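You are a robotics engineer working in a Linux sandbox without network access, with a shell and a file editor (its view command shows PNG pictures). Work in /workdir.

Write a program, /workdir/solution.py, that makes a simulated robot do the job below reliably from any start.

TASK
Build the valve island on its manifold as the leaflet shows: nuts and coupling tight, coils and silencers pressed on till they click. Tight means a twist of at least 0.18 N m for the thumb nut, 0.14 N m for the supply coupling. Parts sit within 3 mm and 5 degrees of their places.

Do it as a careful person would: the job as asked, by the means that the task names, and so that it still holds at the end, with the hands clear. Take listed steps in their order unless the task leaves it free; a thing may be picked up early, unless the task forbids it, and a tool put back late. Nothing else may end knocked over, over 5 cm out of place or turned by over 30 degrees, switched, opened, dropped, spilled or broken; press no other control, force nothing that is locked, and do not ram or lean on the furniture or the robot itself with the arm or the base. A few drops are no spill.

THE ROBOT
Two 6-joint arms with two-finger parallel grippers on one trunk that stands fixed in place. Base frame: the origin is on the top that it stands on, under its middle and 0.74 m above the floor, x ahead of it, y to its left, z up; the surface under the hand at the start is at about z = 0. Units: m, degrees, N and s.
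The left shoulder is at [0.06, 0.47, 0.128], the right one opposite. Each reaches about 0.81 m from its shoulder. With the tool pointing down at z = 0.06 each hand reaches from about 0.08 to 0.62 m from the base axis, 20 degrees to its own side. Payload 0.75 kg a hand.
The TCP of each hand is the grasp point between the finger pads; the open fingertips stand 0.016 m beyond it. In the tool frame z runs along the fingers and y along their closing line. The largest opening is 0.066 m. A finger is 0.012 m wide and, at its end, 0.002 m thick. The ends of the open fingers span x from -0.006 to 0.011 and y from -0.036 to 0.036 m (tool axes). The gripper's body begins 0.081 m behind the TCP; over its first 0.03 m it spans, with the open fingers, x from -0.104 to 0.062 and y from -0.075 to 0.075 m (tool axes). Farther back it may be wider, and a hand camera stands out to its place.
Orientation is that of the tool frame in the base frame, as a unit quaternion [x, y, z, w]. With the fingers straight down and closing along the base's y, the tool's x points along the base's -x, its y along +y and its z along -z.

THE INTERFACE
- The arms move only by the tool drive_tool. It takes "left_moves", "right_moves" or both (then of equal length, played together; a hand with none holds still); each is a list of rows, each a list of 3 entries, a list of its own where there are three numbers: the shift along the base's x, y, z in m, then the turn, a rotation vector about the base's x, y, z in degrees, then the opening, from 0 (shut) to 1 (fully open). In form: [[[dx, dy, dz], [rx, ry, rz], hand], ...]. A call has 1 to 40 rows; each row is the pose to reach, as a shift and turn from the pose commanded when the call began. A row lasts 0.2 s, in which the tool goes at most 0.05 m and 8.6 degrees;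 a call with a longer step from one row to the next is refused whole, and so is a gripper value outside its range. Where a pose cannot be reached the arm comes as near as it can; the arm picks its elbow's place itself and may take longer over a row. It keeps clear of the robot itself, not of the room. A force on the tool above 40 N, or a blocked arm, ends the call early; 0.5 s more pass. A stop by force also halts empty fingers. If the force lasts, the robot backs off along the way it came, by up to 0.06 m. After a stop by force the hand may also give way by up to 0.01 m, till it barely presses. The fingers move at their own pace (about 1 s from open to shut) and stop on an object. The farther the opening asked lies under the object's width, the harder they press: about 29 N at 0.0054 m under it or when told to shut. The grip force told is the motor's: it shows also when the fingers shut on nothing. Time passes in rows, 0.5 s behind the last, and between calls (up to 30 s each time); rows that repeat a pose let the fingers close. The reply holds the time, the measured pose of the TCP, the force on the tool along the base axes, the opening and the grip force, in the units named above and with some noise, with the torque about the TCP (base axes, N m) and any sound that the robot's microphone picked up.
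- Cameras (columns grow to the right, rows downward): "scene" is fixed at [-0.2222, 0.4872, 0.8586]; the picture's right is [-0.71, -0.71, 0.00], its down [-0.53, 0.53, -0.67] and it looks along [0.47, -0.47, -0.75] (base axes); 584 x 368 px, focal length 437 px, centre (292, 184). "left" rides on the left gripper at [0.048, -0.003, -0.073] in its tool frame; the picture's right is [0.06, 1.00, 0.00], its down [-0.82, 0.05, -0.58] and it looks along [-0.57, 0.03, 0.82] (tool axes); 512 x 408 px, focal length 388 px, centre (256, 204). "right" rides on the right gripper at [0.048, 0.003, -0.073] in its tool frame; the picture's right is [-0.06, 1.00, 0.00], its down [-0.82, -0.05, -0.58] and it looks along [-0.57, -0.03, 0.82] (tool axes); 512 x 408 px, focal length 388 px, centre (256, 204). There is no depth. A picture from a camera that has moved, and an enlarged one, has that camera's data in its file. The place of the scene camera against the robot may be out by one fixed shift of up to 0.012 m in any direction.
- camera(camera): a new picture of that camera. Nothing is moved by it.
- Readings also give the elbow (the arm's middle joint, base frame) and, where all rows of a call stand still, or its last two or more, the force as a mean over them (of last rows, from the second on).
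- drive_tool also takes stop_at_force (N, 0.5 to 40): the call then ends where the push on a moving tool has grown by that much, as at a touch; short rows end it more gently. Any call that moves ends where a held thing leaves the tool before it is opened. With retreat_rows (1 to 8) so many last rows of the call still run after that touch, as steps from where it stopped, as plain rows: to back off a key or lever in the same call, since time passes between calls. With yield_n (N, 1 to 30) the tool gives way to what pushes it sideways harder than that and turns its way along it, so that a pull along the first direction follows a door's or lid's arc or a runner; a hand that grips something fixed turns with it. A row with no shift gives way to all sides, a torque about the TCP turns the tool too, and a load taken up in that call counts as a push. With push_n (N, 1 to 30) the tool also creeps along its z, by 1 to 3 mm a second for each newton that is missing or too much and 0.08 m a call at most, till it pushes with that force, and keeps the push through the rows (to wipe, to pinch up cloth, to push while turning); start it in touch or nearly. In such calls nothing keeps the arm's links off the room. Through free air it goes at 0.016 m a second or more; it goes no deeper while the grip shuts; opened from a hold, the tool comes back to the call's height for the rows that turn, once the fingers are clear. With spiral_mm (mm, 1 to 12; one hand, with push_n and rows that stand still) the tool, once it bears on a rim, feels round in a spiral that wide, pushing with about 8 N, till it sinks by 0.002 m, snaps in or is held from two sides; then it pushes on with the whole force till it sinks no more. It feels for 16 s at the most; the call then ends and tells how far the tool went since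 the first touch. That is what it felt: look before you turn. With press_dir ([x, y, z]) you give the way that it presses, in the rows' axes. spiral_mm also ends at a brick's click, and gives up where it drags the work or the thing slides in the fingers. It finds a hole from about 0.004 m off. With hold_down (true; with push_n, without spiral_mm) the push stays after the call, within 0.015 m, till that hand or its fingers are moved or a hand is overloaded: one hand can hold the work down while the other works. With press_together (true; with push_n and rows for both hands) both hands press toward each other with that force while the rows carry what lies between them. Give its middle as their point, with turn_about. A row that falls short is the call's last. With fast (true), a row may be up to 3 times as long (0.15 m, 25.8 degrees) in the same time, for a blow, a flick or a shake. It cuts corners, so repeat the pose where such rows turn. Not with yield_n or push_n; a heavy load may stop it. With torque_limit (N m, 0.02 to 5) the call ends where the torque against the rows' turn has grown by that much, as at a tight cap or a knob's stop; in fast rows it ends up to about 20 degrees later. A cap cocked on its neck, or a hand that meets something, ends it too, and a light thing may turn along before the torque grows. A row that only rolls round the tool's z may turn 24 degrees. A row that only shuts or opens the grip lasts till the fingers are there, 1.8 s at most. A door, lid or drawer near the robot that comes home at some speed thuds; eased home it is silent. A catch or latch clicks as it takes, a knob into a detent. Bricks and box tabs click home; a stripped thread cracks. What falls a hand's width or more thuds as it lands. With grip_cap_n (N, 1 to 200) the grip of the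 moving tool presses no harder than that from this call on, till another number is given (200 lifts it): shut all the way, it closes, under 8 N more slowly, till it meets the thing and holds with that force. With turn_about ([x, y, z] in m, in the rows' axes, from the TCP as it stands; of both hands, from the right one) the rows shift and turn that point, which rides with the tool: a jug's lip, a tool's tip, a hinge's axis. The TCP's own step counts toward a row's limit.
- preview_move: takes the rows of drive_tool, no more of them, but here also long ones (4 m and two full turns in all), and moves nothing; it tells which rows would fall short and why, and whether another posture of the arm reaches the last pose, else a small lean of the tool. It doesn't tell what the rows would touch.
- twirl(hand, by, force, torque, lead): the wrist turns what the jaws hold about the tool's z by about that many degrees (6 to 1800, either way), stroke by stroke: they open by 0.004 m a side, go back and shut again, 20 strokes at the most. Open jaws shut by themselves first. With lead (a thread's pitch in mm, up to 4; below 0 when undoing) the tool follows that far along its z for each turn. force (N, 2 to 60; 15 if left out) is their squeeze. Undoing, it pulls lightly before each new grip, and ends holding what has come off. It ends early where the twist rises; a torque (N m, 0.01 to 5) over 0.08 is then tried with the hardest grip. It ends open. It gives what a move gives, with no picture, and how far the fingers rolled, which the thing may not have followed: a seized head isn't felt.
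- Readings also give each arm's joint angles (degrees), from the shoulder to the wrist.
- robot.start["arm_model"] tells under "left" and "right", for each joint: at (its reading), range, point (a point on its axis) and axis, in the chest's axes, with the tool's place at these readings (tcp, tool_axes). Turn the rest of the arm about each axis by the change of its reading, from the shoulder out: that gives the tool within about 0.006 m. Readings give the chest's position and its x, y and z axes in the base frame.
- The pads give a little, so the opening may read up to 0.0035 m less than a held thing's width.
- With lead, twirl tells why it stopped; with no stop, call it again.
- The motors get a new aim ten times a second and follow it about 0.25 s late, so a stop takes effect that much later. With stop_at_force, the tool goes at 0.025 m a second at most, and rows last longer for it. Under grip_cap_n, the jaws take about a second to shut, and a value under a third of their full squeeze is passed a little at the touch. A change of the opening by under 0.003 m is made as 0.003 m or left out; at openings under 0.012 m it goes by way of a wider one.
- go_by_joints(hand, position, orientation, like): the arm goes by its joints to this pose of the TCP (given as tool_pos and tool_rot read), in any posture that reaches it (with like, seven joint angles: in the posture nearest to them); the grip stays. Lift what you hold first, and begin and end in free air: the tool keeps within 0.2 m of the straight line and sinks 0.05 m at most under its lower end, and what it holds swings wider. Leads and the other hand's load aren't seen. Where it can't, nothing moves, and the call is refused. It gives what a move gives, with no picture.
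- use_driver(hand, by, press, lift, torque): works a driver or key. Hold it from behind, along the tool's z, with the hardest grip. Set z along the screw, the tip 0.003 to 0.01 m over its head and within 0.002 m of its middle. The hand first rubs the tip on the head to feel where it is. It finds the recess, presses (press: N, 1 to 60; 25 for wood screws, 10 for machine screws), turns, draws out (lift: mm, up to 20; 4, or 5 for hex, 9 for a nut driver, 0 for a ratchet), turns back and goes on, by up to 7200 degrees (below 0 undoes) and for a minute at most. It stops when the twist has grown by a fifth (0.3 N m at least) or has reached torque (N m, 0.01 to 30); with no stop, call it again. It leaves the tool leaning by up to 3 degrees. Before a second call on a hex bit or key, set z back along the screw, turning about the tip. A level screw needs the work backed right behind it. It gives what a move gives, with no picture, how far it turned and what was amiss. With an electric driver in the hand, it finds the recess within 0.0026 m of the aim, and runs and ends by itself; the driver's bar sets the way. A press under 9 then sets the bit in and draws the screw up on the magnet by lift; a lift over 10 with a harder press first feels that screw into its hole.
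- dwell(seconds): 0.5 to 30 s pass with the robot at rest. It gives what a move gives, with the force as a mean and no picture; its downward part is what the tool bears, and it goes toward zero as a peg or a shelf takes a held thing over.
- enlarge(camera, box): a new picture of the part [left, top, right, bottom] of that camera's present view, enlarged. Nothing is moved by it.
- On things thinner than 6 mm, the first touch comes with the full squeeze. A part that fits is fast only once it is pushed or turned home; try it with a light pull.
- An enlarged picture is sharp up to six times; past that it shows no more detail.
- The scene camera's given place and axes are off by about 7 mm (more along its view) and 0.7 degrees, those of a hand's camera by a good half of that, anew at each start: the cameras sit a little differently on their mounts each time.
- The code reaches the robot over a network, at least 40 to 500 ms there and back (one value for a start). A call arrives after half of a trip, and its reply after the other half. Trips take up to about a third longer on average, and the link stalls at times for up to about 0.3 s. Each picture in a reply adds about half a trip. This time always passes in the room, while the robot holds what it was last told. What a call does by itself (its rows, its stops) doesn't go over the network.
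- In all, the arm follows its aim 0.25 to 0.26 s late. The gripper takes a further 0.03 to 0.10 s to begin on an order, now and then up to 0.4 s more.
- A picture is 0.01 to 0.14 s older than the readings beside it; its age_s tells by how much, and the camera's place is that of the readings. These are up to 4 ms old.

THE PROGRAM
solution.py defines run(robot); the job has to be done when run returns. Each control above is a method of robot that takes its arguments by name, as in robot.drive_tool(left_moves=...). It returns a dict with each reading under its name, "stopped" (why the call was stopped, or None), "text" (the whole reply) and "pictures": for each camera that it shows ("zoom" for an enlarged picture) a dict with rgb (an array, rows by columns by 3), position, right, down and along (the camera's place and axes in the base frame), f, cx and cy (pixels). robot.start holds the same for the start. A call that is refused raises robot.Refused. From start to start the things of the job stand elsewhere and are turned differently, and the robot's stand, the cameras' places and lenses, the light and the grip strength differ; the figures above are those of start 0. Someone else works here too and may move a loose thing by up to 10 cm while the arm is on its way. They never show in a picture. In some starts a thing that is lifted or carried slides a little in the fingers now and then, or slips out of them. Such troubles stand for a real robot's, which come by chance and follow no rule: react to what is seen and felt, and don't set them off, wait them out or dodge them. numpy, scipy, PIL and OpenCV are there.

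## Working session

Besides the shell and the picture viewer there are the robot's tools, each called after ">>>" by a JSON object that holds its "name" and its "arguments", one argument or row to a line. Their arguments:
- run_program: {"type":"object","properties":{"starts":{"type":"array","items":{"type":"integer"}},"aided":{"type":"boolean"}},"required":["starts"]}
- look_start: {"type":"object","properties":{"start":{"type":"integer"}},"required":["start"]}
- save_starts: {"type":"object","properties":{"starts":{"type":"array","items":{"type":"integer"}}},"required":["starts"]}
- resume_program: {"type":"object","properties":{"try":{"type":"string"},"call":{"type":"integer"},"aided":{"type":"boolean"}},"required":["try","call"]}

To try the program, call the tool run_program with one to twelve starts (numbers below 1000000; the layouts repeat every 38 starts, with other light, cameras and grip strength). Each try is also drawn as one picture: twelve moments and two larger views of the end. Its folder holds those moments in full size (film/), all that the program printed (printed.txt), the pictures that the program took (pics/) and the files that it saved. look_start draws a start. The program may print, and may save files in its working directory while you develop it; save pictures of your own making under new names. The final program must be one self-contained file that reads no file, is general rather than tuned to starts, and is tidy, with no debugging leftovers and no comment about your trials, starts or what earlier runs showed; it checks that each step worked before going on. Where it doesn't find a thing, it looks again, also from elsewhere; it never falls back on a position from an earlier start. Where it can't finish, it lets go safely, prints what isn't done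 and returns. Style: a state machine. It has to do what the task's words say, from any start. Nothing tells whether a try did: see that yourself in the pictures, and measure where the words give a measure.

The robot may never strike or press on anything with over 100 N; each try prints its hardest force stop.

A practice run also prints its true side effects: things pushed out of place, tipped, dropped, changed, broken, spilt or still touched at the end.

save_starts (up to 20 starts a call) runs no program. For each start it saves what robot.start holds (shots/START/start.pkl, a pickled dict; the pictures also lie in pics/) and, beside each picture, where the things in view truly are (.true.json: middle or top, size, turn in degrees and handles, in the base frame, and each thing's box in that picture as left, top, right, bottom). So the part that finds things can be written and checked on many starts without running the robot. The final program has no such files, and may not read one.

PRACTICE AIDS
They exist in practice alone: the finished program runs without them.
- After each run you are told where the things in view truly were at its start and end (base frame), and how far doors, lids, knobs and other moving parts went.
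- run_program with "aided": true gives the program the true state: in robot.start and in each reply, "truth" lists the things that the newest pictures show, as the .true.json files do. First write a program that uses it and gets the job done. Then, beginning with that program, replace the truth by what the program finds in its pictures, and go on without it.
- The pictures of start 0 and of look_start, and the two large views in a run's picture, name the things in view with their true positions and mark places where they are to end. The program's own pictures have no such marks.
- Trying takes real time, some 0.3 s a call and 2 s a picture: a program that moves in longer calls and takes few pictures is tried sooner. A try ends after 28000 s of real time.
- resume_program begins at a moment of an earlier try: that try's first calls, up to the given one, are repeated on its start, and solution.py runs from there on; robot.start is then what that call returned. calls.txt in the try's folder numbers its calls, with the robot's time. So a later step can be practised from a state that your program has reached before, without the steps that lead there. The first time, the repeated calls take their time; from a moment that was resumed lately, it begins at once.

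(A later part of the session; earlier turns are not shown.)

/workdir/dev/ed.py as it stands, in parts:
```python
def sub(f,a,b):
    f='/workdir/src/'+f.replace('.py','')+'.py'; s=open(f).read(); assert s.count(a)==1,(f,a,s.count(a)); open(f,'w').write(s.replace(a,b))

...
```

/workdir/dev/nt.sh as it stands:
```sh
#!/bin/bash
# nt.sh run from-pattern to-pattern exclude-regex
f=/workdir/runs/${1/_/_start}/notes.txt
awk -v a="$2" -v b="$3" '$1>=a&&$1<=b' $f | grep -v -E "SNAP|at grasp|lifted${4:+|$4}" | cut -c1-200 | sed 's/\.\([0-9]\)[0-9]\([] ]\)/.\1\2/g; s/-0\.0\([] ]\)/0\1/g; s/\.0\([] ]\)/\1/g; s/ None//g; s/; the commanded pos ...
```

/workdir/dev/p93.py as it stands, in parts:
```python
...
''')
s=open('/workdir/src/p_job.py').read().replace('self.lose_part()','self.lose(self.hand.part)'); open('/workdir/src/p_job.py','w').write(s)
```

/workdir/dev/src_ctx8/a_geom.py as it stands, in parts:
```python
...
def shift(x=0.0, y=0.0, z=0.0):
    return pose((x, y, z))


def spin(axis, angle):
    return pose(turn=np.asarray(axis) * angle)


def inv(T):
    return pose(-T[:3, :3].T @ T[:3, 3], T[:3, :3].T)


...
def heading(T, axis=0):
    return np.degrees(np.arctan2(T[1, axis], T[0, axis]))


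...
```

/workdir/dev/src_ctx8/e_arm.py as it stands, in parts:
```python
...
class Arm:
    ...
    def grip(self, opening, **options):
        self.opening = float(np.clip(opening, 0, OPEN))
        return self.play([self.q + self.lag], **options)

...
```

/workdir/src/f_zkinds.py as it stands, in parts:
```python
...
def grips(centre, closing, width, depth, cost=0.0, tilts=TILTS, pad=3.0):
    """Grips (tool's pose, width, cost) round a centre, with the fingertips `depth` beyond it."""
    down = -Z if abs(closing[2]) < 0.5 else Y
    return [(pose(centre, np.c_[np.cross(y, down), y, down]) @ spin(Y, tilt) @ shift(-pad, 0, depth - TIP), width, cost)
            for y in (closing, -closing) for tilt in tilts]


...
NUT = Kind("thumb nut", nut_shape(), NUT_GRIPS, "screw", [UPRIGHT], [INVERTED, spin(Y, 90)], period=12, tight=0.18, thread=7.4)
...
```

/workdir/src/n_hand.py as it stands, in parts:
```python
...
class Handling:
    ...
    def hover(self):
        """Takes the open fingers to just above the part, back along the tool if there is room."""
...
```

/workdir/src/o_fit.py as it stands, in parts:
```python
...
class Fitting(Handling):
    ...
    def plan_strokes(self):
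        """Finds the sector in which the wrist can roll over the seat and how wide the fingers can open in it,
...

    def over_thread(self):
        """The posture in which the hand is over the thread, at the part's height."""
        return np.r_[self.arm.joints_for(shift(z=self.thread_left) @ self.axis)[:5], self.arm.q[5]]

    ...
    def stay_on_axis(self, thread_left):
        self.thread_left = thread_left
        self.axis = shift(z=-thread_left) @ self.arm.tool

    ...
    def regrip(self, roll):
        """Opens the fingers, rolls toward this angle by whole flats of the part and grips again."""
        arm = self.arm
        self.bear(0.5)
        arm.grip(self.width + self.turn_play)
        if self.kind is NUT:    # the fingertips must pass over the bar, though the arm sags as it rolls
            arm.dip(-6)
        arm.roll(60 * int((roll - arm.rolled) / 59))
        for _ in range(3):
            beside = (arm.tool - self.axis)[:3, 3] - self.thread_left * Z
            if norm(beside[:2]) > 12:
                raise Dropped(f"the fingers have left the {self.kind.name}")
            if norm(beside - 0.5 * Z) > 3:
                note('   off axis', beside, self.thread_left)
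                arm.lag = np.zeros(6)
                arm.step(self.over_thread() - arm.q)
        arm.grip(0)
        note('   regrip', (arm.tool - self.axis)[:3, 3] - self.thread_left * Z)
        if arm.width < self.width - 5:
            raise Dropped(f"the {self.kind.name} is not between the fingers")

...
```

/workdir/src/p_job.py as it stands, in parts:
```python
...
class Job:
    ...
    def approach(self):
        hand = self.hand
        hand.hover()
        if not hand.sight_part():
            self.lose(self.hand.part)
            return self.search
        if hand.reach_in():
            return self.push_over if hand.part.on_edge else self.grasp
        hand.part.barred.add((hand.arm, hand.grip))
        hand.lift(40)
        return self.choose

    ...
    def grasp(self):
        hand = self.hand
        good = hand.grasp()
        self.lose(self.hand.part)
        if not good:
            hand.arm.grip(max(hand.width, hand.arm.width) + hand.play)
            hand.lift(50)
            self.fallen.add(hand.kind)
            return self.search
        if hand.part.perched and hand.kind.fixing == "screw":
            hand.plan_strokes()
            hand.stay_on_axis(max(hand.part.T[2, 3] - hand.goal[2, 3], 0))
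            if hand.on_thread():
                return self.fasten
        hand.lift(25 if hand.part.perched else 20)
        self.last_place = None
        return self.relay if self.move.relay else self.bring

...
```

```bash
cd /workdir; cat src/m_moves.py src/k_scene.py src/l_look.py
```

```text
# ---------------------------------------------------------------------------------------------
# Choosing the next move: straight to the seat, or by way of the table, to change arm or grip.
# ---------------------------------------------------------------------------------------------

# How much wider than the part the fingers stand; less play in picking has its cost.
TABLE_PLAY, SEAT_PLAY, TURN_PLAYS = 14, 4, (16, 10, 6)
PICK_PLAYS, PICK_COSTS = (TABLE_PLAY, 8, 5), (0, 3, 6)
RELAY_COST = 3.0


class Move:
    """Take `part` with this arm, grip and play to the pose `goal`, which is on the table if `relay`."""

    def __init__(self, cost, part, arm, grip, play, goal, relay):
        self.cost, self.part, self.arm, self.grip, self.play, self.goal, self.relay = cost, part, arm, grip, play, goal, relay


def free_spots(arms, relief):
    """Roomy places on the table: some that both arms reach, and some for each arm alone."""
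    room = cv2.distanceTransform((relief.height < 0).astype(np.uint8), cv2.DIST_L2, 3)
    cells = grid(10).reshape(-1, 2)
    room = room[tuple((cells - Relief.CORNER).astype(int).T)]
    reach = np.array([np.linalg.norm(cells - arm.chain.shoulder[:2], axis=1) for arm in arms])
    spots = []
    for count, merit in [(12, np.minimum(room, 60) - np.maximum(reach.max(0) - 540, 0) / 2)] + [
            (3, np.minimum(room, 130) - np.abs(own - 400) / 3 - np.abs(cells[:, 1]) / 8) for own in reach]:
        merit = np.where((room > 20) & (cells[:, 0] > 40), merit, -np.inf)
        for _ in range(count):
            best = np.argmax(merit)
            if np.isfinite(merit[best]):
                spots.append(cells[best])
                merit[np.linalg.norm(cells - cells[best], axis=1) < 30] = -np.inf
    return spots


class Moves:
    """The costs, by arm and grip, of bringing a part to its seat."""

    def __init__(self, scene, seat, part):
        kind = part.kind
        self.arms, self.part, self.relief = scene.arms, part, scene.relief(but=part)
        self.goals = seat.poses(scene.manifold)
        self.at_seat = self.costs(self.goals, SEAT_PLAY, care=3)
        self.at_seat[..., (lean_of(kind.grips) > kind.lean + 1) | (kind.grip_costs > 1.5)] = np.inf
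        if kind.fixing == "snap":    # the soft wrist gives way when a leaning hand presses
            self.at_seat += lean_of(kind.grips) / 7
        for arm, costs in zip(self.arms, self.at_seat):
            tools = shift(z=seat.entry) @ (self.goals[:, None] @ kind.grips)[np.isfinite(costs)]
            costs[np.isfinite(costs)] += 1.5 * ramp(outlook(arm, tools, scene.manifold), 0.5, 0.2)
        self.finish = self.at_seat.min(1)

    def costs(self, poses, play, care=1):
        return np.array([grip_costs(arm, self.part.kind, poses, self.relief, play, care) for arm in self.arms])

    def relays(self):
        """Poses on the table, and the cost of going on to the seat from setting the part down there."""
        part = self.part
        rests = [nearest_rest(part.kind, part.T)] if part.vague else part.kind.rests if part.fallen else part.kind.usual
        stops = np.array([place_on_table(*spot, angle) @ rest for spot in free_spots(self.arms, self.relief)
                          for angle in range(0, 360, 15 if part.kind is BAR else 30) for rest in rests])
        outlines = apply(stops, part.kind.shape.probes)
        clear = ~self.relief.touches(outlines, 9)
        stops, tight = stops[clear], self.relief.touches(outlines[clear], 24)
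        at_stop, onward = self.costs(stops, TABLE_PLAY) + 0.5 * tight[:, None], self.finish
        for _ in range(4):
            via = at_stop + np.minimum((at_stop + onward[:, None]).min((0, 2)), 100)[:, None] + RELAY_COST
            onward = np.minimum(self.finish, via.min(1))
        return stops, via

    def best(self):
        picks = np.array([self.costs(self.part.T[None], play)[:, 0] + cost for play, cost in zip(PICK_PLAYS, PICK_COSTS)])
        for arm, grip in self.part.barred:
            picks[:, self.arms.index(arm), grip] = np.inf
        pick = picks.min(0)
        ways = [] if self.part.vague else [(self.goals, self.at_seat, False)]
        if self.part.on_edge:
            ways = [(self.part.T[None], np.zeros((1, 1, 1)), True)]
        elif self.part.vague or (pick + self.finish).min() > RELAY_COST:
            ways.append((*self.relays(), True))
        moves = []
        for poses, costs, relay in ways:
            total = pick[:, None] + costs
            a, goal, grip = np.unravel_index(np.argmin(total), total.shape)
            moves.append(Move(total.min(), self.part, self.arms[a], grip, PICK_PLAYS[picks[:, a, grip].argmin()], poses[goal], relay))
        return min(moves, key=lambda move: move.cost)

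    def place_to_put_down(self, arm, grip):
        stops, via = self.relays()
        costs = via[self.arms.index(arm), :, grip]
        if np.isinf(costs.min()):
            raise Trouble(f"no place to put the {self.part.kind.name} down")
        return stops[np.argmin(costs)]


# ---------------------------------------------------------------------------------------------
# What is known of the table: the seats on the manifold in the leaflet's order, and the parts.
# ---------------------------------------------------------------------------------------------

class Seat:
    """A part's place on the manifold; what it slides onto stands `entry` above that place."""

    def __init__(self, name, kind, place, height, entry):
        self.name, self.kind, self.entry = name, kind, entry
        self.local = shift(*place, DECK + height)
        self.filled = False
        self.waits_for = None    # another seat that must be filled before this one's part is tightened
        self.attempts = 0

    def poses(self, manifold):
        return np.array([manifold @ self.local @ spin(Z, angle) for angle in range(0, 360, 15 if self.kind.round else self.kind.period)])


def leaflet_steps():
    order = [SILVER, RED, BLANK, SILVER]
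    seats = [Seat(f"{kind.name} on station {k + 1}", kind, STATIONS[k], 0, 8) for k, kind in enumerate(order)]
    seats.append(Seat("clamp bar", BAR, (0, STUDS[0][1]), STEP, STUD_TOP - STEP))
    seats += [Seat(f"thumb nut {k + 1}", NUT, place, STEP + BAR_HEIGHT, STUD_TOP - STEP - BAR_HEIGHT) for k, place in enumerate(STUDS)]
    seats[-2].waits_for = seats[-1]    # one tight nut alone would lever the bar's other end up
    seats += [Seat(f"coil on station {k + 1}", COIL, (STATIONS[k][0], STEM_Y), HEAD, STEM_TOP - HEAD)
              for k, kind in enumerate(order) if kind is not BLANK]
    seats += [Seat(f"silencer {k + 1}", SILENCER, place, 0, 10) for k, place in enumerate(EXHAUSTS)]
    return seats + [Seat("supply coupling", COUPLING, SUPPLY, 0, 9.3)]


class Scene:
    def __init__(self, arms):
        self.arms = arms
        self.calibration = Calibration(arms)
        self.leaflet = self.tape = None
        self.seats = leaflet_steps()
        self.loose = []
        self.guesses = []

    @property
    def manifold(self):
        return self.calibration.manifold

    def fitted(self, but=None):
        return [(seat.kind.shape, self.manifold @ seat.local) for seat in self.seats if seat.filled and seat is not but]

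    def island(self, but=None):
        """The manifold with what is fitted on it, as one shape."""
        return joined([(MANIFOLD, np.eye(4))] + [(seat.kind.shape, seat.local) for seat in self.seats if seat.filled and seat is not but])

    def fixtures(self, but=None):
        return robot_stands(self.arms) + [(MANIFOLD, self.manifold), (LEAFLET, self.leaflet)] + self.fitted(but)

    def things(self, but=None):
        return self.fixtures(but) + [(part.kind.shape, part.T) for part in self.loose + self.guesses if part is not but]

    def relief(self, but=None):
        return Relief(self.things(but) + [(KEEP_CLEAR, shift(*arm.chain.shoulder[:2])) for arm in self.arms])

    def blockers(self, view):
        return [own_fingers(view)] + [(shape, T, 1.5) for shape, T in [(MANIFOLD, self.manifold)] + self.fitted()]

    def colours(self, view):
        mast, *stands = robot_stands(self.arms)
        hidden = covered(view, [mast, (DECK_BLOCK, self.manifold)] + self.fitted(), 4) | cover(view, LEAFLET, self.leaflet, 8)
        black = covered(view, stands + [(MANIFOLD, self.manifold)], 4)
        return Colours(view, hidden, black, cover(view, TAPE, self.tape, 6))

    def next_seat(self):
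        """The first seat to be done; a part that has waited to be tightened counts as loose again."""
        for seat in self.seats:
            if seat.waits_for and seat.waits_for.filled:
                seat.filled, seat.waits_for = False, None
                self.loose.append(Part(seat.kind, self.manifold @ seat.local))
        return next((seat for seat in self.seats if not seat.filled), None)

    def missing(self, kind):
        needed = sum(seat.kind is kind and not seat.filled for seat in self.seats)
        return needed - sum(part.kind is kind and not part.vague for part in self.loose)


# ---------------------------------------------------------------------------------------------
# Looking round: the survey of the table, and close looks.
# ---------------------------------------------------------------------------------------------

# The camera's distance from the shoulder, its bearing toward the middle, the tool's angle from upright.
SURVEY = [(260, -10, 147), (400, 0, 140), (250, 25, 147), (400, 25, 135), (400, 48, 128), (420, 65, 140), (400, 80, 147), (250, 70, 147)]


def overlook(arm, radius, bearing, tilt, height=420):
    T = spin(Z, arm.chain.hand * bearing) @ spin(Y, tilt) @ spin(Z, arm.chain.hand * 168)
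    camera = arm.chain.shoulder * [1, 1, 0] + apply(spin(Z, arm.chain.hand * bearing), [radius, 0, height])
    return pose(camera - T[:3, :3] @ arm.mount[:3, 3], T[:3, :3])


class Eyes:
    def __init__(self, scene):
        self.scene = scene
        self.busy = None

    def travel(self, arm, goals, relief=None, load=np.zeros((0, 3))):
        """Takes the arm to the first of the goals to which there is a clear way."""
        if self.busy not in (None, arm):
            self.park()
        self.busy = arm
        relief = relief or self.scene.relief()
        for goal in goals[:12]:
            path = route(arm, goal, relief, load)
            if path is not None:
                stop = arm.follow(path)
                if stop:
                    raise Trouble(f"the {arm.name} arm was stopped: {stop}")
                return
        raise Trouble(f"no clear way for the {arm.name} arm")

    def park(self):
        if self.busy:
            self.busy.drift = np.eye(4)
            self.travel(self.busy, [overlook(self.busy, *SURVEY[0])])
            self.busy = None

    def look_at(self, arm, point, distance, near=None, **options):
        relief = self.scene.relief()
        arm.drift, arm.opening = np.eye(4), OPEN
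        self.travel(arm, vantages(arm, point, distance, relief, arm.q if near is None else near, **options), relief)
        return arm.look()

    def raise_arms(self):
        for arm in self.scene.arms:
            arm.go(drawn_in(arm, shift(z=45) @ arm.tool, 380))
        for arm in self.scene.arms:
            arm.go(overlook(arm, *SURVEY[0]))

    def survey(self, variant=0):
        """Views of the whole table; each variant takes them from other places."""
        self.park()
        views = []
        for arm in self.scene.arms:
            arm.drift, arm.opening = np.eye(4), OPEN
            for radius, bearing, tilt in SURVEY:
                arm.go(overlook(arm, radius, bearing - 9 * (variant % 3), tilt + 4 * (variant % 2)))
                views.append(arm.look())
            arm.go(overlook(arm, *SURVEY[0]))
        return views

    def find_manifold(self, views):
        calibration, arms = self.scene.calibration, self.scene.arms
        for arm in arms:
            calibration.sight_fingers(arm, [view for view in views if view.arm is arm])
        refresh(views)

        def shown(view, T):
            return Contour(MANIFOLD, T, view, [own_fingers(view)]).weight.sum()

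        middle = shift((PLATE[0] + PLATE[1]) / 2)
        guess = guess_manifold(views, robot_stands(arms))
        best = [view for arm in arms for view in sorted((v for v in views if v.arm is arm), key=lambda v: -shown(v, guess))[:2]]
        ways = [[seek_manifold(view, [guess @ middle @ spin(Z, end + angle) @ inv(middle) for angle in range(-12, 13, 3)],
                               [own_fingers(view)], 70) for view in best] for end in (0, 180)]
        fits = max(ways, key=lambda fits: sum(f.amount for f in fits))
        for view, found in zip(best, fits):
            if found.quality > 0.6:
                calibration.sight_manifold(view, found)
        T = max(fits, key=lambda f: f.amount).T
        calibration.manifold = place_on_table(*T[:2, 3], heading(T))
        calibration.solve()
        refresh(views)
        calibration.sightings = []
        for view in views:
            if shown(view, calibration.manifold) > 50:
                self.sight_manifold(view, 16)
        calibration.solve()
        refresh(views)

    def sight_manifold(self, view, span):
        found = seek_manifold(view, [self.scene.manifold], [own_fingers(view)], span)
        if found.quality > 0.6:
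            self.scene.calibration.sight_manifold(view, found)

    def find_leaflet_and_tape(self, views):
        scene = self.scene
        things = robot_stands(scene.arms) + [(MANIFOLD, scene.manifold)]

        def refined(shape, guess):
            T = fit(shape, guess, views, belief([10, 10, 1, 0.1, 0.1, 3]), (), (12, 8, 5)).T
            return place_on_table(*T[:2, 3], heading(T))

        scene.leaflet = refined(LEAFLET, guess_leaflet(views, things))
        scene.tape = refined(TAPE, guess_tape(views, scene.fixtures()))

    def calibrate_close(self, views):
        for arm in self.scene.arms[::-1]:
            ends = apply(self.scene.manifold, [(x, 0, DECK) for x in (-98, 70)])
            point = min(ends, key=lambda end: norm(end - arm.chain.shoulder))
            for azimuth in (0, 90, 180, 270):
                try:
                    view = self.look_at(arm, point, 190, azimuths=range(azimuth - 30, azimuth + 31, 15))
                except Trouble:
                    continue
                self.sight_manifold(view, 10)
                self.scene.calibration.solve()
        refresh(views)

    def arm_for(self, place):
        return min(self.scene.arms, key=lambda arm: norm(arm.chain.shoulder[:2] - place) - 120 * (arm is self.busy))

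    def guess_parts(self, views, fallen):
        """What may lie at the places where the views show something that is not yet known."""
        scene = self.scene
        colours = [scene.colours(view) for view in views]
        guesses = [Part(BAR, guess_bar(colours))] if scene.missing(BAR) > 0 else []
        for part in scene.loose + guesses:
            for c in colours:
                c.hidden |= cover(c.view, part.kind.shape, part.T, 5)
        for place in odd_places(colours)[:24]:
            best = sorted(colours, key=lambda c: -c.share_seen(place) + norm(c.view.camera[:2, 3] - place) / 4000)[:2]
            best = [c for c in best if c.share_seen(place) > 0.4]
            if best and all(norm(part.place - place) > 18 for part in scene.loose + guesses):
                guesses.append(recognise(place, best, scene.blockers, SMALL_KINDS, fallen)[0])
                note('guess', place, guesses[-1].kind.name, guesses[-1].evidence)
        return guesses

    def identify(self, guess, fallen):
        """Looks closely at a guessed part, from up to three sides: the part that lies there, or None."""
        scene, views, colours = self.scene, [], []
        kinds, distance = ([BAR], 270) if guess.kind is BAR else (SMALL_KINDS, 190)
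        arm = self.arm_for(guess.place)
        while True:
            views.append(self.look_at(arm, np.r_[guess.place, 12], distance, seen_from=views))
            colours.append(scene.colours(views[-1]))
            part, *others = recognise(guess.place, colours, scene.blockers, kinds, fallen)
            other_kind = max((other.evidence for other in others if other.kind is not part.kind), default=0)
            other_pose = max((other.evidence for other in others if other.kind is part.kind and not other.lies_like(part)), default=0)
            note('identify', guess.place, part.kind.name, part.evidence, part.quality, part.solidity, other_kind, other_pose, 'up', part.T[2, :3], true_part(part.kind, part.place))
            keep('check', kind=part.kind.name, T=part.T, camera=views[-1].camera, place=guess.place, mount=arm.mount, width=arm.width, n=len(views))
            clear = part.evidence > max(28, 1.5 * other_kind, other_pose + 8) and part.quality > 0.55
            if clear and len(views) > (part.kind in fallen):
                return part
            if part.evidence < 10 * len(views) - 5 or part.solidity < 0.2 + 0.08 * len(views):
                return None
            if len(views) == 3:
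                part.vague = part.confirmed = part.quality < 0.48
                return part if part.quality > 0.3 and part.evidence > (30 if part.vague else 22) else None

    def take_stock(self, views, wanted, fallen=()):
        """Identifies what the views show, the likeliest things first, till no wanted kind is missing."""
        scene = self.scene
        scene.guesses = self.guess_parts(views, fallen)

        def promise(guess):
            hand = (self.busy or scene.arms[0]).tool[:2, 3]
            return min(guess.evidence, 45) * (1 if scene.missing(guess.kind) > 0 else 0.5) - norm(guess.place - hand) / 50

        while scene.guesses and any(scene.missing(kind) > 0 for kind in wanted):
            guess = max(scene.guesses, key=promise)
            try:
                part = self.identify(guess, fallen)
            except Trouble as trouble:
                note('cannot look', guess.place, trouble)
                part = None
            scene.guesses.remove(guess)
            if part and all(norm(other.place - part.place) > 12 for other in scene.loose):
                scene.loose.append(part)
        scene.guesses = []

    def look_round(self, place):
        """Two views of the table round a place."""
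        views = []
        for _ in range(2):
            views.append(self.look_at(self.arm_for(place), np.r_[place, 0], 380, slants=(30, 20, 40), seen_from=views))
        return views

    def inspect(self, arm, seat, views):
        """Looks at a seat from a new side: the fit of its part on or just over it."""
        scene, shape = self.scene, seat.kind.shape
        goal = scene.manifold @ seat.local
        view = self.look_at(arm, apply(goal, shape.middle), 250 if seat.kind is BAR else 190, slants=(48, 38, 28), seen_from=views)
        views.append(view)
        island, blockers = scene.island(but=seat), [own_fingers(view)]
        found = fit(island, scene.manifold, [view], as_seen(view, scene.manifold, 3, 1), blockers + [(shape, goal, 3)], (5, 3, 1.5, 0.7))
        view.camera = scene.manifold @ inv(found.T) @ view.camera
        turns = {COUPLING: [spin(Z, angle) for angle in range(0, 60, 15)], BAR: [spin(Y, angle) for angle in range(-6, 7, 2)]}
        starts = [goal @ shift(z=z) @ turn for z in np.arange(0, seat.entry + 3, 3) for turn in turns.get(seat.kind, [UPRIGHT])]
        prior = belief([0.7, 0.7, 3, 2, 2, 10 if seat.kind.round else 2])
        fits = [fit(shape, T, [view], prior, blockers + [(island, scene.manifold, -0.3)], (2, 1, 0.6)) for T in starts]
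        best = max(fits, key=lambda f: f.quality)
        note('inspect', seat.name, found.quality, best.quality, twist_of(inv(goal) @ best.T), [f.quality for f in fits[:6]])
        keep('check', kind=seat.kind.name, T=best.T, camera=view.camera)
        return best
```

```bash
cd /workdir; sed -n 95,211p src/i_parts.py
```

```text
def guess_bar(colours):
    blue = middling([from_above(c.view, BAR_HEIGHT, 4, c.hidden, c.odd) @ [0.3, 1] for c in colours])
    box = (-110, 110, -8, 8)
    kernel = lambda x, y: evenly(within(x, y, box)) - evenly(within(x, y, box, 24) & ~within(x, y, box, 6))
    return best_places([(blue, kernel)], np.arange(0, 180, 2.5), 4)[0]


def evidence(shape, T, colours, blockers):
    """How much in a view speaks for the shape at exactly this pose."""
    c = Contour(shape, T, colours.view, blockers, most=120)
    if len(c.index) < 10:
        return 0.0
    edges = (c.weight * np.where(c.look[:, 3] > 0, 1, 0.6)) @ (c.response(c.pixels[:, None], 1.0) - 0.3)
    return (edges * 5 / np.median(c.scale) + colours.score(shape, T, np.zeros((1, 2))) / 25)[0]


def rough_evidence(shape, T, colours, blockers, moves):
    """How much in a view speaks for the shape near T, for each of these moves along the table."""
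    view, middle = colours.view, apply(T, shape.middle)
    c = Contour(shape, T, view, blockers, most=120)
    if len(c.index) < 10:
        return np.zeros(len(moves))
    shifts = view.project(middle + moves)[0] - view.project(middle)[0]
    edges = c.weight @ (colours.sharpness(c, shifts) - 0.3)
    return edges * 5 / np.median(c.scale) + colours.score(shape, T, shifts) / 25


def solidity(shape, T, colours, blockers):
    """The share of the shape's outline along which sharp edges run; a shadow has few."""
    c = Contour(shape, T, colours.view, blockers, most=200)
    if len(c.index) < 10:
        return 0.0
    weight = c.weight * ~colours.hidden[tuple(np.round(c.pixels).astype(int).T[::-1])]
    return weight @ colours.sharpness(c, 0)[:, 0] / (weight.sum() + 5)


def slid_along(shape, T, colours, blockers, span):
    """The shape, slid along the table to where the views speak for it most: that much, and its pose."""
    steps = np.arange(-span, span + 1, 3)
    moves = np.stack(np.meshgrid(steps, steps, 0), -1).reshape(-1, 3)
    scores = [rough_evidence(shape, T, c, blockers(c.view), moves).reshape(len(steps), -1) for c in colours]
    total = np.mean([maximum_filter(score, 3) + 0.2 * score for score in scores], axis=0)
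    return total.max(), pose(moves[np.argmax(total)]) @ T


def on_table(T, spread=10.0, lift=1.0):
    """The information on the pose of a part that rests on the table."""
    A = np.kron(np.eye(2), T[:3, :3])
    return A.T @ belief([spread, spread, lift, 0.7, 0.7, 15]) @ A


def nearest_rest(kind, T):
    return max(kind.rests, key=lambda rest: rest[2, :3] @ T[2, :3])


def settled(kind, T):
    """The pose, laid flat on the table in the nearest way that the part can lie."""
    rest = nearest_rest(kind, T)
    turn = T[:3, :3] @ rest[:3, :3].T
    angle = np.degrees(np.arctan2(turn[1, 0] - turn[0, 1], turn[0, 0] + turn[1, 1]))
    return place_on_table(*apply(T, kind.shape.middle)[:2], angle) @ rest


class Part:
    """A loose part, with the evidence that it is of this kind and lies so, and the shares of its
    edges that showed exactly and roughly. Of a vague part little more than its place is known."""

    def __init__(self, kind, T, evidence=100.0, quality=1.0, solidity=1.0):
        self.kind, self.T, self.evidence, self.quality, self.solidity = kind, T, evidence, quality, solidity
        self.confirmed = self.vague = False
        self.barred = set()    # (arm, grip) with which it could not be taken

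    @property
    def place(self):
        return apply(self.T, self.kind.shape.middle)[:2]

    @property
    def fallen(self):
        return all(rest[2, :3] @ self.T[2, :3] < 0.99 for rest in self.kind.usual)

    @property
    def on_edge(self):
        return self.kind is BAR and self.fallen and not self.perched

    @property
    def perched(self):
        return apply(self.T, self.kind.shape.corners)[:, 2].min() > 8

    def lies_like(self, other):
        axes = [2] if self.kind.round else [2, 1] if self.kind.period == 360 else []
        return self.kind is other.kind and all(angle_between(self.T[:3, k], other.T[:3, k]) < 25 for k in axes)


def weigh(kind, T, colours, blockers):
    """Fits a part near this pose to each view by itself, as their cameras are a little out."""
    poses, scores = [], []
    for c in colours:
        start = slid_along(kind.shape, T, [c], blockers, 3)[1]
        found = fit(kind.shape, T, [c.view], on_table(T, 4), blockers(c.view), (4, 2.5, 1.2, 0.7), start)
        seen = kind.shape, found.T, c, blockers(c.view)
        poses.append(found.T)
        scores.append((evidence(*seen), found.quality, solidity(*seen)))
    return Part(kind, settled(kind, poses[np.argmax(scores, axis=0)[0]]), *np.mean(scores, axis=0))


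def recognise(place, colours, blockers, kinds, fallen=()):
    """The parts that may lie near this place, the likeliest first. The kinds in `fallen` may lie in any way."""
    found = []
    for kind in kinds:
        rests = kind.rests if kind in fallen else kind.usual
        for rest in rests:
            angles = range(0, kind.period if abs(rest[2, 2]) > 0.99 else 360, 4 if kind is BAR else 20)
            tries = [slid_along(kind.shape, shift(*place) @ spin(Z, angle) @ rest, colours, blockers, 18) for angle in angles]
            tries.sort(key=lambda item: -item[0])
            found += [weigh(kind, T, colours, blockers) for _, T in tries[:3 if len(rests) == 1 else 2]]
    return sorted(found, key=lambda part: -part.evidence)
```

```bash
cd /workdir; cp -r src dev/src_ctx9; cd dev; python3 - <<'E'
from ed import *
sub('o_fit.py','''    def over_thread(self):''','''    def face_sector(self):
        """For a part that is on its seat already: chooses the pair of flats that lies within the sector."""
        self.plan_strokes()
        flats = heading(inv(self.part.T) @ self.goal) // self.kind.period
        self.part.T, self.play = self.part.T @ spin(Z, flats * self.kind.period), self.turn_play

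    def over_thread(self):''')
sub('o_fit.py','''        arm.grip(self.width + self.turn_play)
        if self.kind is NUT:''','''        arm.grip(self.width + self.turn_play)
        back = shift(z=min(inv(self.kind.grips[self.grip])[2, 3] - self.held[2, 3], 0))    # what it slid in the fingers
        self.axis, self.held = back @ self.axis, back @ self.held
        if self.kind is NUT:''')
sub('p_job.py','''        hand = self.hand
        hand.hover()
''','''        hand = self.hand
        if hand.part.perched and hand.kind.fixing == "screw":
            hand.face_sector()
        hand.hover()
''')
sub('p_job.py','''            hand.plan_strokes()
            hand.stay_on_axis(''','''            hand.stay_on_axis(''')
E
cat ed.py; ./nt.sh 035_18 0 2000 "XXXX" | grep -A1 inspect | cut -c1-150 | head -60
```

```text
def sub(f,a,b):
    f='/workdir/src/'+f.replace('.py','')+'.py'; s=open(f).read(); assert s.count(a)==1,(f,a,s.count(a)); open(f,'w').write(s.replace(a,b))

def between(f,a,b,new):
    f='/workdir/src/'+f.replace('.py','')+'.py'; s=open(f).read(); i=s.index(a); j=s.index(b,i) if b else len(s); open(f,'w').write(s[:i]+new+s[j:])
111 STATE inspect
113 inspect silver valve on station 1 0.7 0.7 [0 -0.3 -0.7 0.1 0.7 0] (0.7 0.7 0.3 0.26)
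113    TRUE [295 87 74] -90 0
--
137 STATE inspect
139 inspect red valve on station 2 0.7 0.7 [0.2 0 -0.6 -0.2 0.4 0] (0.7 0.7 0.7 0.28)
139    TRUE [295 49 74] -90 0
--
163 STATE inspect
165 inspect blanking block on station 3 0.7 0.7 [0 -0.4 -0.7 0.5 -0.2 0.2] (0.7 0.6 0.3 0.33)
165    TRUE [295 11 59] -90 0
--
188 STATE inspect
190 inspect silver valve on station 4 0.6 0.6 [0.3 0.1 -0.5 -0.6 0 2.1] (0.6 0.6 0.6 0.27)
190    TRUE [295 -27 74] -89 0
--
217 STATE inspect
219 inspect clamp bar 0.6 0.6 [0 0.8 5.4 -0.7 3.5 -0.7] (0.3 0.4 0.6 0.6 0.6 0.61)
221 inspect clamp bar 0.6 0.7 [-0.7 -0.4 -0.7 1.6 -0.4 0.4] (0.3 0.7 0.7 0.7 0.7 0.76)
221 STATE choose
--
315 STATE inspect
317 inspect thumb nut 1 0.6 0.8 [0.1 0.1 0.2 1.1 0.6 -1] (0.8 0.8 0.1 0.1 0.21)
317    TRUE [277 128 84] 8 0
--
459 STATE inspect
461 inspect thumb nut 2 0.6 0.8 [0 0 -0.5 1.7 -0.2 -1.3] (0.8 0.8 0.1 0.1 0.21)
461    TRUE [277 -68 83] -161 0
--
500 STATE inspect
502 inspect thumb nut 1 0.6 0.8 [0 0.1 0.1 0.9 0.6 -1.8] (0.8 0.8 0.1 0.1 0.20)
502    TRUE [277 128 84] -100 0
--
548 STATE inspect
550 inspect coil on station 1 0.6 0.7 [0 -0.2 0.1 -0.1 -0.2 0.9] (0.7 0.7 0.2 0.2 0.2 0.19)
550    TRUE [312 87 92] -90 0
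--
596 STATE inspect
598 inspect coil on station 2 0.6 0.5 [0 0.1 -0.2 -0.2 -0.3 2.3] (0.5 0.5 0.2 0.2 0.2 0.22)
598    TRUE [312 49 92] -89 0
--
642 STATE inspect
644 inspect coil on station 4 0.7 0.6 [0 0 0 -0.3 -0.1 -1.5] (0.6 0.6 0.3 0.2 0.2 0.26)
644    TRUE [312 87 92] -90 0
--
691 STATE inspect
693 inspect silencer 1 0.7 0.8 [0 0 0.1 -0.1 -0.1 -3.5] (0.8 0.8 0.4 0.3 0.33)
693    TRUE [320 128 64] 161 0
--
755 STATE inspect
757 inspect silencer 2 0.7 0.8 [0 0 0.2 -0.1 0.1 -6.3] (0.8 0.8 0.4 0.4 0.36)
757    TRUE [320 -68 64] 50 0
--
909 STATE inspect
911 inspect supply coupling 0.7 0.7 [-0.4 0.2 0.6 -0.2 0 51.2] (0.7 0.6 0.6 0.7 0.7 0.65)
911    TRUE [299 170 63] 111 0
```

```bash
cd /workdir/dev; ./nt.sh 035_24 0 2000 "XXXX" | grep -E "MOVE|MISSED|TROUBLE|SLID|CANNOT" | cut -c1-150
```

```text
92 MOVE silver valve on station 1 left 125 3.2 False [441.3 254.9] [303.2 -111.8 44]
113 MISSED
129 MOVE red valve on station 2 left 30 3.6 True [315.9 79.3] [120 -30 0]
147 MOVE red valve on station 2 right 150 0.6 False [121.5 -30.7] [303.2 -149.8 44]
172 MOVE blanking block on station 3 left 120 4.2 True [92 319.8] [140 40 0]
183 TROUBLE the part slipped out of the left hand
194 MOVE blanking block on station 3 left 131 9.6 True [235.3 -10.6] [120 -30 0]
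211 MOVE blanking block on station 3 right 150 0.6 False [121 -31.4] [303.1 -187.8 44]
237 MOVE silver valve on station 4 left 30 3.7 True [399.2 120.6] [120 -30 0]
255 MOVE silver valve on station 4 right 150 0.7 False [121.5 -31.7] [303.1 -225.8 44]
276 MISSED
278 held 0.3 0.3 90.8 [1.7 1.6 5.1 2.8 2.2 -1.5] SLID
286 MOVE silver valve on station 4 right 150 0.7 False [109.7 -56.9] [303.1 -225.8 44]
305 MISSED
326 MOVE silver valve on station 4 right 150 0.9 False [302.6 -221.9] [303.1 -225.8 44]
335 held 0.3 0.6 123.3 [1 -0.3 -6.3 0.3 -11.7 -1.6] SLID
349 MOVE clamp bar left 4 4.5 True [126.3 204.3] [110 -60 0]
368 MOVE clamp bar right 4 1.5 False [109.9 -60.6] [285.1 -168.8 66]
387 MISSED
405 MOVE thumb nut 1 right 10 0 False [447.9 -169.5] [285.2 -70.8 76]
479 MOVE thumb nut 2 right 3 0.5 False [436 -63.3] [285 -266.8 76]
568 MOVE thumb nut 1 right 6 0 False [285.2 -70.8] [285.2 -70.8 76]
614 MOVE coil on station 1 right 0 0 False [441.7 -267.1] [314.2 -111.8 78]
643 MOVE coil on station 2 right 0 0.7 False [290.3 -414.9] [314.2 -149.8 78]
669 MOVE coil on station 4 right 0 0 False [211.8 -471.9] [314.1 -225.8 78]
674 CANNOT REACH
675 MOVE coil on station 4 right 30 1.6 False [213.9 -473.1] [314.1 -225.8 78]
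679 CANNOT REACH
680 MOVE coil on station 4 right 2 3.1 False [212.5 -470.2] [314.1 -225.8 78]
684 CANNOT REACH
685 MOVE coil on station 4 right 60 3.7 False [213.6 -472.9] [314.1 -225.8 78]
689 CANNOT REACH
690 MOVE coil on station 4 right 33 4 True [213.8 -473] [113.2 -65.6 0]
694 CANNOT REACH
695 MOVE coil on station 4 right 4 5 True [212.5 -470.3] [113.2 -65.6 0]
711 MOVE coil on station 4 right 0 0 False [110.9 -56.9] [314.1 -225.8 78]
738 MOVE silencer 1 right 232 7.9 True [369.1 -426.5] [110 -60 0]
757 MOVE silencer 1 right 28 0 False [110.3 -59.1] [328.2 -70.8 44]
782 MOVE silencer 2 right 242 10.1 True [448.4 -357.2] [133.1 -9.7 10.1]
798 MOVE silencer 2 left 211 6.9 True [150.8 0.5] [110 -60 0]
816 MOVE silencer 2 right 20 0 False [109.4 -60.7] [328 -266.8 44]
826 MOVE silencer 2 right 4 0 False [111.4 -59.6] [328 -266.8 44]
852 MOVE supply coupling right 69 6.2 True [105.4 -313.9] [110 -60 0]
862 TROUBLE the part slipped out of the right hand
873 MOVE supply coupling right 2 0 False [82.3 -224.5] [307.3 -28.8 44]
```

```bash
cd /workdir/dev; ./nt.sh 035_24 102 128 "STATE|SNAP" | cut -c1-150;  ./nt.sh 035_24 255 348 "STATE|SNAP|hover|close|between|reached" | cut -c1-150; ./nt.sh 035_24 376 404 "STATE|SNAP" | cut -c1-150
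```

```text
103 held 0.5 0.5 116.1 [-0.3 0.3 0 0.5 -0.1 -0.8] 
103 island 0.8 74.3 [-0.2 0.6 -0.4 0 0 -0.1]
103 error [-2.1 0.5 28.4 0.3 0.4 -1.2]
105 held 0.5 0.5 121.7 [-0.4 0.3 0 0.5 0 -1] 
105 island 0.7 65.4 [-0.6 0 0 -0.1 0 0]
106 held 0.5 0.5 138.4 [-0.5 0.2 0.1 0.3 0 -1.1] 
106 error [-0.7 -1.4 11 -0.4 0.3 -0.3]
111 aligned (0 0) [0.2 0.3 13 -0.4 0 0] 5
112 dipped [-0.8 0.2 6.8 -0.5 0.6 -0.1]
112    TRUE [295 -114 80] -89 1
113 sunk -3 [0 0 7.5 0.2 -0.9 -0.2]
113 MISSED
113    TRUE [294 -114 81] -89 1
115 held 0.5 0.5 113.8 [-0.3 0.3 0 0.4 0.3 -1.1] 
115 island 0.7 64.3 [0.1 0 0.1 0 0 0]
115 error [-1.2 -1.2 11.8 0.2 -0.4 -0.2]
117 held 0.5 0.5 118 [-0.3 0.3 0.1 0.5 0.2 -1.1] 
117 island 0.7 54.4 [0.1 0 -0.2 0 0 0]
118 held 0.5 0.5 138.1 [-0.3 0.2 0.1 0.3 0.1 -1.1] 
118 error [1.1 -0.2 17.2 -0.1 -0.5 0]
120 aligned (0 0) [0 0.5 12.6 -0.3 0.1 0.1] 1
121 dipped [-0.6 0.3 3.1 -0.6 0.6 0.1]
121    TRUE [295 -113 77] -89 1
122 sunk -3 [-0.4 0.6 0.4 0.1 -0.3 0]
123 pushed 8 [-0.7 0.9 0.2 0.6 -0.1 -0.3] (3.4 -11.6 10.60)
125 released [-0.6 0.7 0 0.6 -0.2 -0.4]
255 MOVE silver valve on station 4 right 150 0.7 False [121.5 -31.7] [303.1 -225.8 44]
263 gripped 53.8 54 30.6 [0.3 1.2 -1.1 -0.3 0.6 -0.3]
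266 held 0.5 0.4 116.3 [0 -0.2 0 -0.2 0 -0.1] 
266 island 0.6 197.4 [2.7 -0.3 -0.9 -0.2 0 0]
266 error [1.6 -2.4 29.2 -0.8 0 0.2]
268 held 0.5 0.5 124.8 [0 -0.2 0 -0.2 0 0] 
268 island 0.6 183.7 [0.9 0 0.2 0.1 0.1 0]
269 held 0.5 0.4 186.2 [0.1 -0.1 0 0 0 -0.2] 
269 error [1.3 1 12.6 0.4 -0.2 -0.1]
274 aligned (0 0) [0 -0.7 12.7 0 0.4 0] 5
275 dipped [0.9 -1.4 8 -0.6 -0.1 0.1]
275    TRUE [293 -225 82] -90 1
276 sunk -3 [-1.7 -0.9 4.5 0.7 0.6 0.1]
276 MISSED
276    TRUE [293 -218 80] -90 13
278 held 0.3 0.3 90.8 [1.7 1.6 5.1 2.8 2.2 -1.5] SLID
278 island 0.6 163.5 [-0.4 -0.3 -0.2 0 0 0]
278 error [-1.2 -0.2 21.4 3.3 2.8 -1]
280 held 0.3 0.3 84.4 [0.4 0.4 1.6 -0.3 0.6 0.4] 
284 released [3.1 -3.2 5.6 -0.4 -0.8 0]
286 MOVE silver valve on station 4 right 150 0.7 False [109.7 -56.9] [303.1 -225.8 44]
295 gripped 53.8 54 31.5 [0.3 -0.8 0.2 0.4 1 -0.6]
298 held 0.5 0.5 115.8 [-0.1 -0.1 -0.7 0.2 -0.2 0.4] 
298 island 0.6 204.3 [2.8 -0.4 -0.4 -0.2 0 0]
298 error [0.9 -2.1 29.8 -0.3 -0.7 0.4]
300 held 0.5 0.5 119.1 [0 0 -0.6 0.5 -0.2 0.2] 
300 island 0.6 200.5 [0.8 -0.2 0.2 0 0 0]
301 held 0.5 0.5 190.3 [0 0 -0.5 0.5 -0.2 0.3] 
301 error [1.4 -0.1 11 0 0 0]
303 aligned (0 0) [0.2 0.2 11.1 0.1 0.6 -0.1] 2
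304 dipped [0.5 0 8 -0.2 0.3 -0.1]
304    TRUE [295 -225 82] -90 1
305 sunk -3 [-2.6 0.5 4.9 0.8 1.1 0]
305 MISSED
305    TRUE [295 -217 80] -91 14
307 held 0.3 0.3 78.3 [0.5 0 0.4 0.7 0.2 -0.4] 
307 island 0.6 189.9 [-0.7 0 0.2 -0.1 0 0]
307 error [-4.6 1.4 18 1 1.5 -0.5]
309 held 0.3 0.4 88.9 [0.9 0.2 2 0.3 0.8 -0.7] 
309 island 0.6 184.7 [0 0 0 0 0 0]
310 held 0.3 0.3 110.2 [1.1 0.6 2.6 0.8 1.1 -0.7] 
310 error [0.6 0.4 16.5 0.3 0.9 -0.5]
312 aligned (0 0) [0.4 0 13.3 0 1.1 0] 1
313 dipped [0.5 0.7 5.5 -0.6 0.5 -0.4]
313    TRUE [295 -219 77] -89 16
314 sunk -3 [0 1 2.4 0.3 0.3 -0.7]
315 pushed 8 [0.1 1 2.4 0.3 0.4 -0.8] (1.4 1.6 16.50)
317 released [0 1.1 2.4 0.3 0.3 -0.7]
321 inspect silver valve on station 4 0.6 0.4 [-0.8 -0.4 4.2 0 -5.7 2.4] (0.3 0.4 0.4 0.45)
321    TRUE [295 -219 76] -90 16
323 inspect silver valve on station 4 0.6 0.2 [-1 0.4 5.2 -1.4 -0.7 -1.6] (0.2 0.2 0.2 0.27)
323    TRUE [295 -219 76] -90 16
326 inspect silver valve on station 4 0.6 0.2 [-1.3 -0.2 3.8 -0.3 -1.9 -1.2] (0.2 0.2 0.2 0.12)
326    TRUE [295 -219 76] -90 16
326 MOVE silver valve on station 4 right 150 0.9 False [302.6 -221.9] [303.1 -225.8 44]
328 island 0.6 320.7 [2.3 -0.4 0.4 -0.3 -0.1 0]
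332 gripped 53.6 54 30.2 [-0.4 -0.1 0.2 -0.1 -0.1 0.2]
335 held 0.3 0.6 123.3 [1 -0.3 -6.3 0.3 -11.7 -1.6] SLID
335 island 0.6 215.1 [0.7 -0.1 -0.2 0 0.1 0]
335 error [1.6 -0.3 25 0.3 -11.8 -1.8]
337 held 0.5 0.5 102.3 [0 0.2 0.1 0.4 0 -0.1] 
337 island 0.7 215.3 [-0.3 0 -0.1 0 -0.1 0]
338 held 0.5 0.5 160.1 [0 0.4 0 0.6 0.3 -0.4] 
338 error [-0.7 0.7 11.7 0.8 0 -0.2]
340 aligned (0 0) [0 0.2 11.7 0.6 0.3 0] 2
341 dipped [1.9 0 1.6 -0.4 -0.7 0]
341    TRUE [295 -227 76] -90 0
342 sunk -3 [1.3 0.3 0.1 0 0.3 -0.2]
343 pushed 8 [1.7 0.2 0 0.1 0.1 -0.1] (3.9 7.2 15.70)
345 released [1.4 0.2 0 0.2 0.2 -0.1]
376 gripped 15.2 16 30.8 [0.8 0 -0.4 0.1 0.4 0]
379 held 0.8 0.8 119.7 [2.3 0.3 -2.6 0 -2.8 -0.2] 
379 island 0.7 121.4 [-0.9 -0.4 -0.3 0.1 0.1 0.4]
379 error [1.9 -2.8 41.7 0.4 -2.7 0.1]
381 held 0.8 0.8 122.8 [2 0.3 -2.1 0 -2.5 -0.1] 
381 island 0.7 129.4 [-0.2 0.3 -0.2 0 -0.1 -0.3]
382 held 0.8 0.8 122.5 [2 0.3 -2.1 0 -2.5 -0.2] 
382 error [-0.8 1.6 24.2 0 0 -0.1]
384 aligned (0 0) [0.3 0.1 23.9 -0.7 -0.3 -0.2] 2
385 dipped [0.7 0 20.1 -1 -0.8 -0.2]
385    TRUE [276 -168 91] 90 1
386 sunk 8 [-1.5 0.9 17.7 0.6 0.9 -0.2]
387 held 0.8 0.8 126.7 [1.6 0.3 0.4 0 -2.5 -0.2] 
387 island 0.7 122.6 [0 0.1 0.3 -0.1 0 0]
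387 error [-1.4 0 20.7 0.6 0.8 -0.2]
387 MISSED
387    TRUE [277 -167 91] 90 0
389 held 0.8 0.8 118.2 [2.2 0.3 0.5 0 -2.1 -0.2] 
389 island 0.7 127.3 [0 0 -0.2 0 0 0]
389 error [-0.1 0.3 27.2 0.7 0.8 -0.2]
391 held 0.7 0.7 114.8 [2.6 0.3 0.5 0 -2 -0.3] 
391 island 0.7 120.6 [0 0 -0.2 0 0 0]
392 held 0.7 0.7 115.6 [2.6 0.3 0.5 0 -2 -0.3] 
392 error [0.6 -1.5 25.2 -0.1 0.2 0]
394 aligned (0 0) [0.5 0.2 24.7 0 0.2 0.1] 2
395 dipped [2.2 0.1 12.9 -1.1 -1.2 -0.1]
395    TRUE [276 -170 85] 90 2
396 sunk 8 [1.8 0.5 7.3 0 0 -0.1]
397 held 0.7 0.7 111.4 [0 0.3 1 0 -1.1 -0.1] 
397 island 0.8 142.3 [0 0.3 0.1 -0.1 0.1 -0.2]
397 error [-0.4 -0.3 8.1 0 0.9 -0.2]
398 sunk -3 [-0.5 1.4 1 0.2 0.2 -0.4]
399 pushed 8 [-0.5 1.5 1 0.3 0.2 -0.4] (2.1 3.6 18.40)
401 released [-0.8 1.7 1.1 0.3 0.3 -0.4]
```

```bash
cd /workdir/dev; ls ../runs | tail -30 | tr '\n' ' '; ./nt.sh 031_10 225 330 "XXXX" | cut -c1-150; ls ../runs/031_start10 | tr '\n' ' '
```

```text
028_start2 028_start4 028_start6 028_start7 029_start4 030_start6 031_start10 031_start20 031_start32 031_start35 031_start4 031_start6 032_start11 032_start12 032_start13 032_start14 032_start3 032_start5 032_start8 032_start9 033_start12 034_start12 035_start16 035_start18 035_start19 035_start21 035_start22 035_start23 035_start24 035_start25 227 released [-1.8 2.3 0 -0.1 0.9 -0.6]
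229 STATE choose
229 MOVE silver valve on station 4 right 150 1.7 False [118.5 57.7] [246.8 -81 44]
229 STATE approach
233 hover silver valve 70.8 0.7 TRUE silver d5 z30 yaw120 tilt0
234    close 0.7 [0.2 -0.7 0 0.1 0.2 0.6]
238 reached 0.9
238 STATE grasp
239 between 0.7 [0 0.2 0 0.1 -0.4 0] [0.6 0 0.6]
240 gripped 53.8 54 29.9 [0.4 0 0.6 0 0.4 0.1]
241 STATE bring
243 held 0.5 0.4 125.8 [-0.6 0 0 -0.1 -0.1 0] 
243 island 0.6 195 [2.3 0.2 0 -0.1 0.5 0.1]
243 error [2.2 -1.7 30.6 -0.4 0 0]
243 STATE slide_on
245 held 0.5 0.5 134.6 [-0.7 0 0 0 0 0] 
245 island 0.6 164.9 [0 0 0 0 0 0]
246 held 0.5 0.5 195.3 [-0.8 0.1 -0.1 0.2 0 -0.2] 
246 error [0.9 0.8 10.8 0.1 0 -0.1]
249 aligned (0 0) [-0.5 0 12.3 0 0.5 -0.3] 2
250 dipped [1.1 -0.3 4.9 -0.2 -0.4 -0.2]
250    TRUE [245 -77 79] -90 0
251 sunk -3 [1.4 0 -0.5 0.1 0 0.1]
251 STATE fasten
252 pushed 8 [1.4 0 -0.5 0.1 0.1 0.1] (3.8 8.7 16.30)
254 released [1.6 0 -0.7 0.1 0.1 0.3]
256 STATE inspect
258 inspect silver valve on station 4 0.7 0.6 [0.1 0.1 -0.1 -0.6 -0.7 0.5] (0.6 0.6 0.2 0.23)
258    TRUE [245 -77 74] -90 0
258 STATE choose
258 MOVE clamp bar left 3 2.4 False [422.1 264.9] [229.2 -23.9 66]
258 STATE approach
261 hover clamp bar 162.8 0.8 TRUE clamp  d7 z5 yaw163 tilt0
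262    close 0.8 [-1.7 -1.1 1.6 0 -0.7 0.1]
264 reached 1.3
264 STATE grasp
265 between 0.8 [-0.6 -0.1 -0.2 0.1 -0.5 0] [-1.5 0.6 -0.4]
266 gripped 15.2 16 30.3 [-1.5 0.6 -0.3 0.1 0.3 0]
267 STATE bring
269 LET FALL clamp bar [442.1 259 148]
269 TROUBLE let fall
269 STATE after_drop
272 STATE search
276 guess [383 465] silver valve 3.84
276 guess [359 375] supply coupling -8.76
276 guess [380 60] silver valve -7.54
276 guess [308 225] supply coupling -18.11
278 identify [420 260] clamp bar 227.9 0.4 0 0 up [0 0 1] TRUE clamp  d5 z8 yaw167 tilt90
280 identify [420 260] clamp bar 192 0.4 0 0 up [0 0 1] TRUE clamp  d5 z8 yaw167 tilt90
282 identify [420 260] clamp bar 203.5 0.4 0 0 up [0 0 1] TRUE clamp  d5 z8 yaw167 tilt90
282 STATE choose
282 MOVE clamp bar left 3 2.4 False [422 260.3] [229.2 -23.9 66]
282 STATE approach
284 hover clamp bar 37.2 0.2 TRUE clamp  d5 z8 yaw167 tilt90
284 STATE search
288 guess [320 351] supply coupling -6.21
288 guess [485 390] supply coupling -12.38
290 identify [420 260] clamp bar 232.7 0.5 0 0 up [0 0 1] TRUE clamp  d8 z8 yaw167 tilt90
292 identify [420 260] clamp bar 203 0.5 0 0 up [0 0 1] TRUE clamp  d7 z8 yaw167 tilt90
295 identify [420 260] clamp bar 192.3 0.4 0 0 up [0 0 1] TRUE clamp  d7 z8 yaw167 tilt90
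295 STATE choose
295 MOVE clamp bar left 3 2.4 False [421.8 257.5] [229.2 -23.9 66]
295 STATE approach
297 hover clamp bar 78.6 0.4 TRUE clamp  d7 z8 yaw167 tilt90
299 reached 0.7
299 STATE grasp
300 between 0.4 [-0.4 -0.5 0 0 -0.1 0.2] [2.1 -0.3 0.6]
302 gripped 9.2 16 30.3 [-0.4 -0.1 0.7 0 -0.4 0]
304 STATE search
308 guess [548 441] silver valve 9.23
308 guess [374 63] silver valve -21.56
308 guess [140 390] silencer 11.43
310 identify [424 256] clamp bar 198.1 0.6 0 0 up [0 0 1] TRUE clamp  d4 z8 yaw166 tilt90
312 identify [424 256] clamp bar 211 0.5 0 0 up [0 0 1] TRUE clamp  d7 z8 yaw166 tilt90
314 identify [424 256] clamp bar 194.9 0.5 0 0 up [0 0 1] TRUE clamp  d7 z8 yaw166 tilt90
314 STATE choose
314 MOVE clamp bar left 3 2.4 False [420.6 256] [229.2 -23.9 66]
314 STATE approach
316 hover clamp bar 84.2 0.4 TRUE clamp  d7 z8 yaw166 tilt90
319 reached 0.7
319 STATE grasp
320 between 0.4 [0.3 -0.1 -0.1 0 0.1 0] [0.8 0.4 0.3]
321 gripped 9.2 16 29.6 [0.7 0.4 0.4 0 0.3 -0.1]
323 STATE search
327 guess [545 438] silver valve 10.91
327 guess [374 63] supply coupling -25.05
327 guess [140 390] silencer 13.77
329 identify [416 256] clamp bar 193 0.6 0 0 up [0 0 1] TRUE clamp  d4 z8 yaw165 tilt90
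calls.txt film film.png log.pkl notes.txt pics printed.txt snap_113.pkl snap_122.pkl snap_137.pkl snap_146.pkl snap_169.pkl snap_182.pkl snap_191.pkl snap_213.pkl snap_229.pkl snap_249.pkl snap_258.pkl snap_282.pkl snap_295.pkl snap_314.pkl snap_333.pkl snap_351.pkl snap_357.pkl snap_375.pkl snap_383.pkl snap_395.pkl snap_405.pkl snap_411.pkl snap_430.pkl snap_443.pkl snap_451.pkl snap_470.pkl snap_478.pkl snap_490.pkl snap_497.pkl snap_509.pkl snap_522.pkl snap_58.pkl snap_96.pkl solution.py 
```

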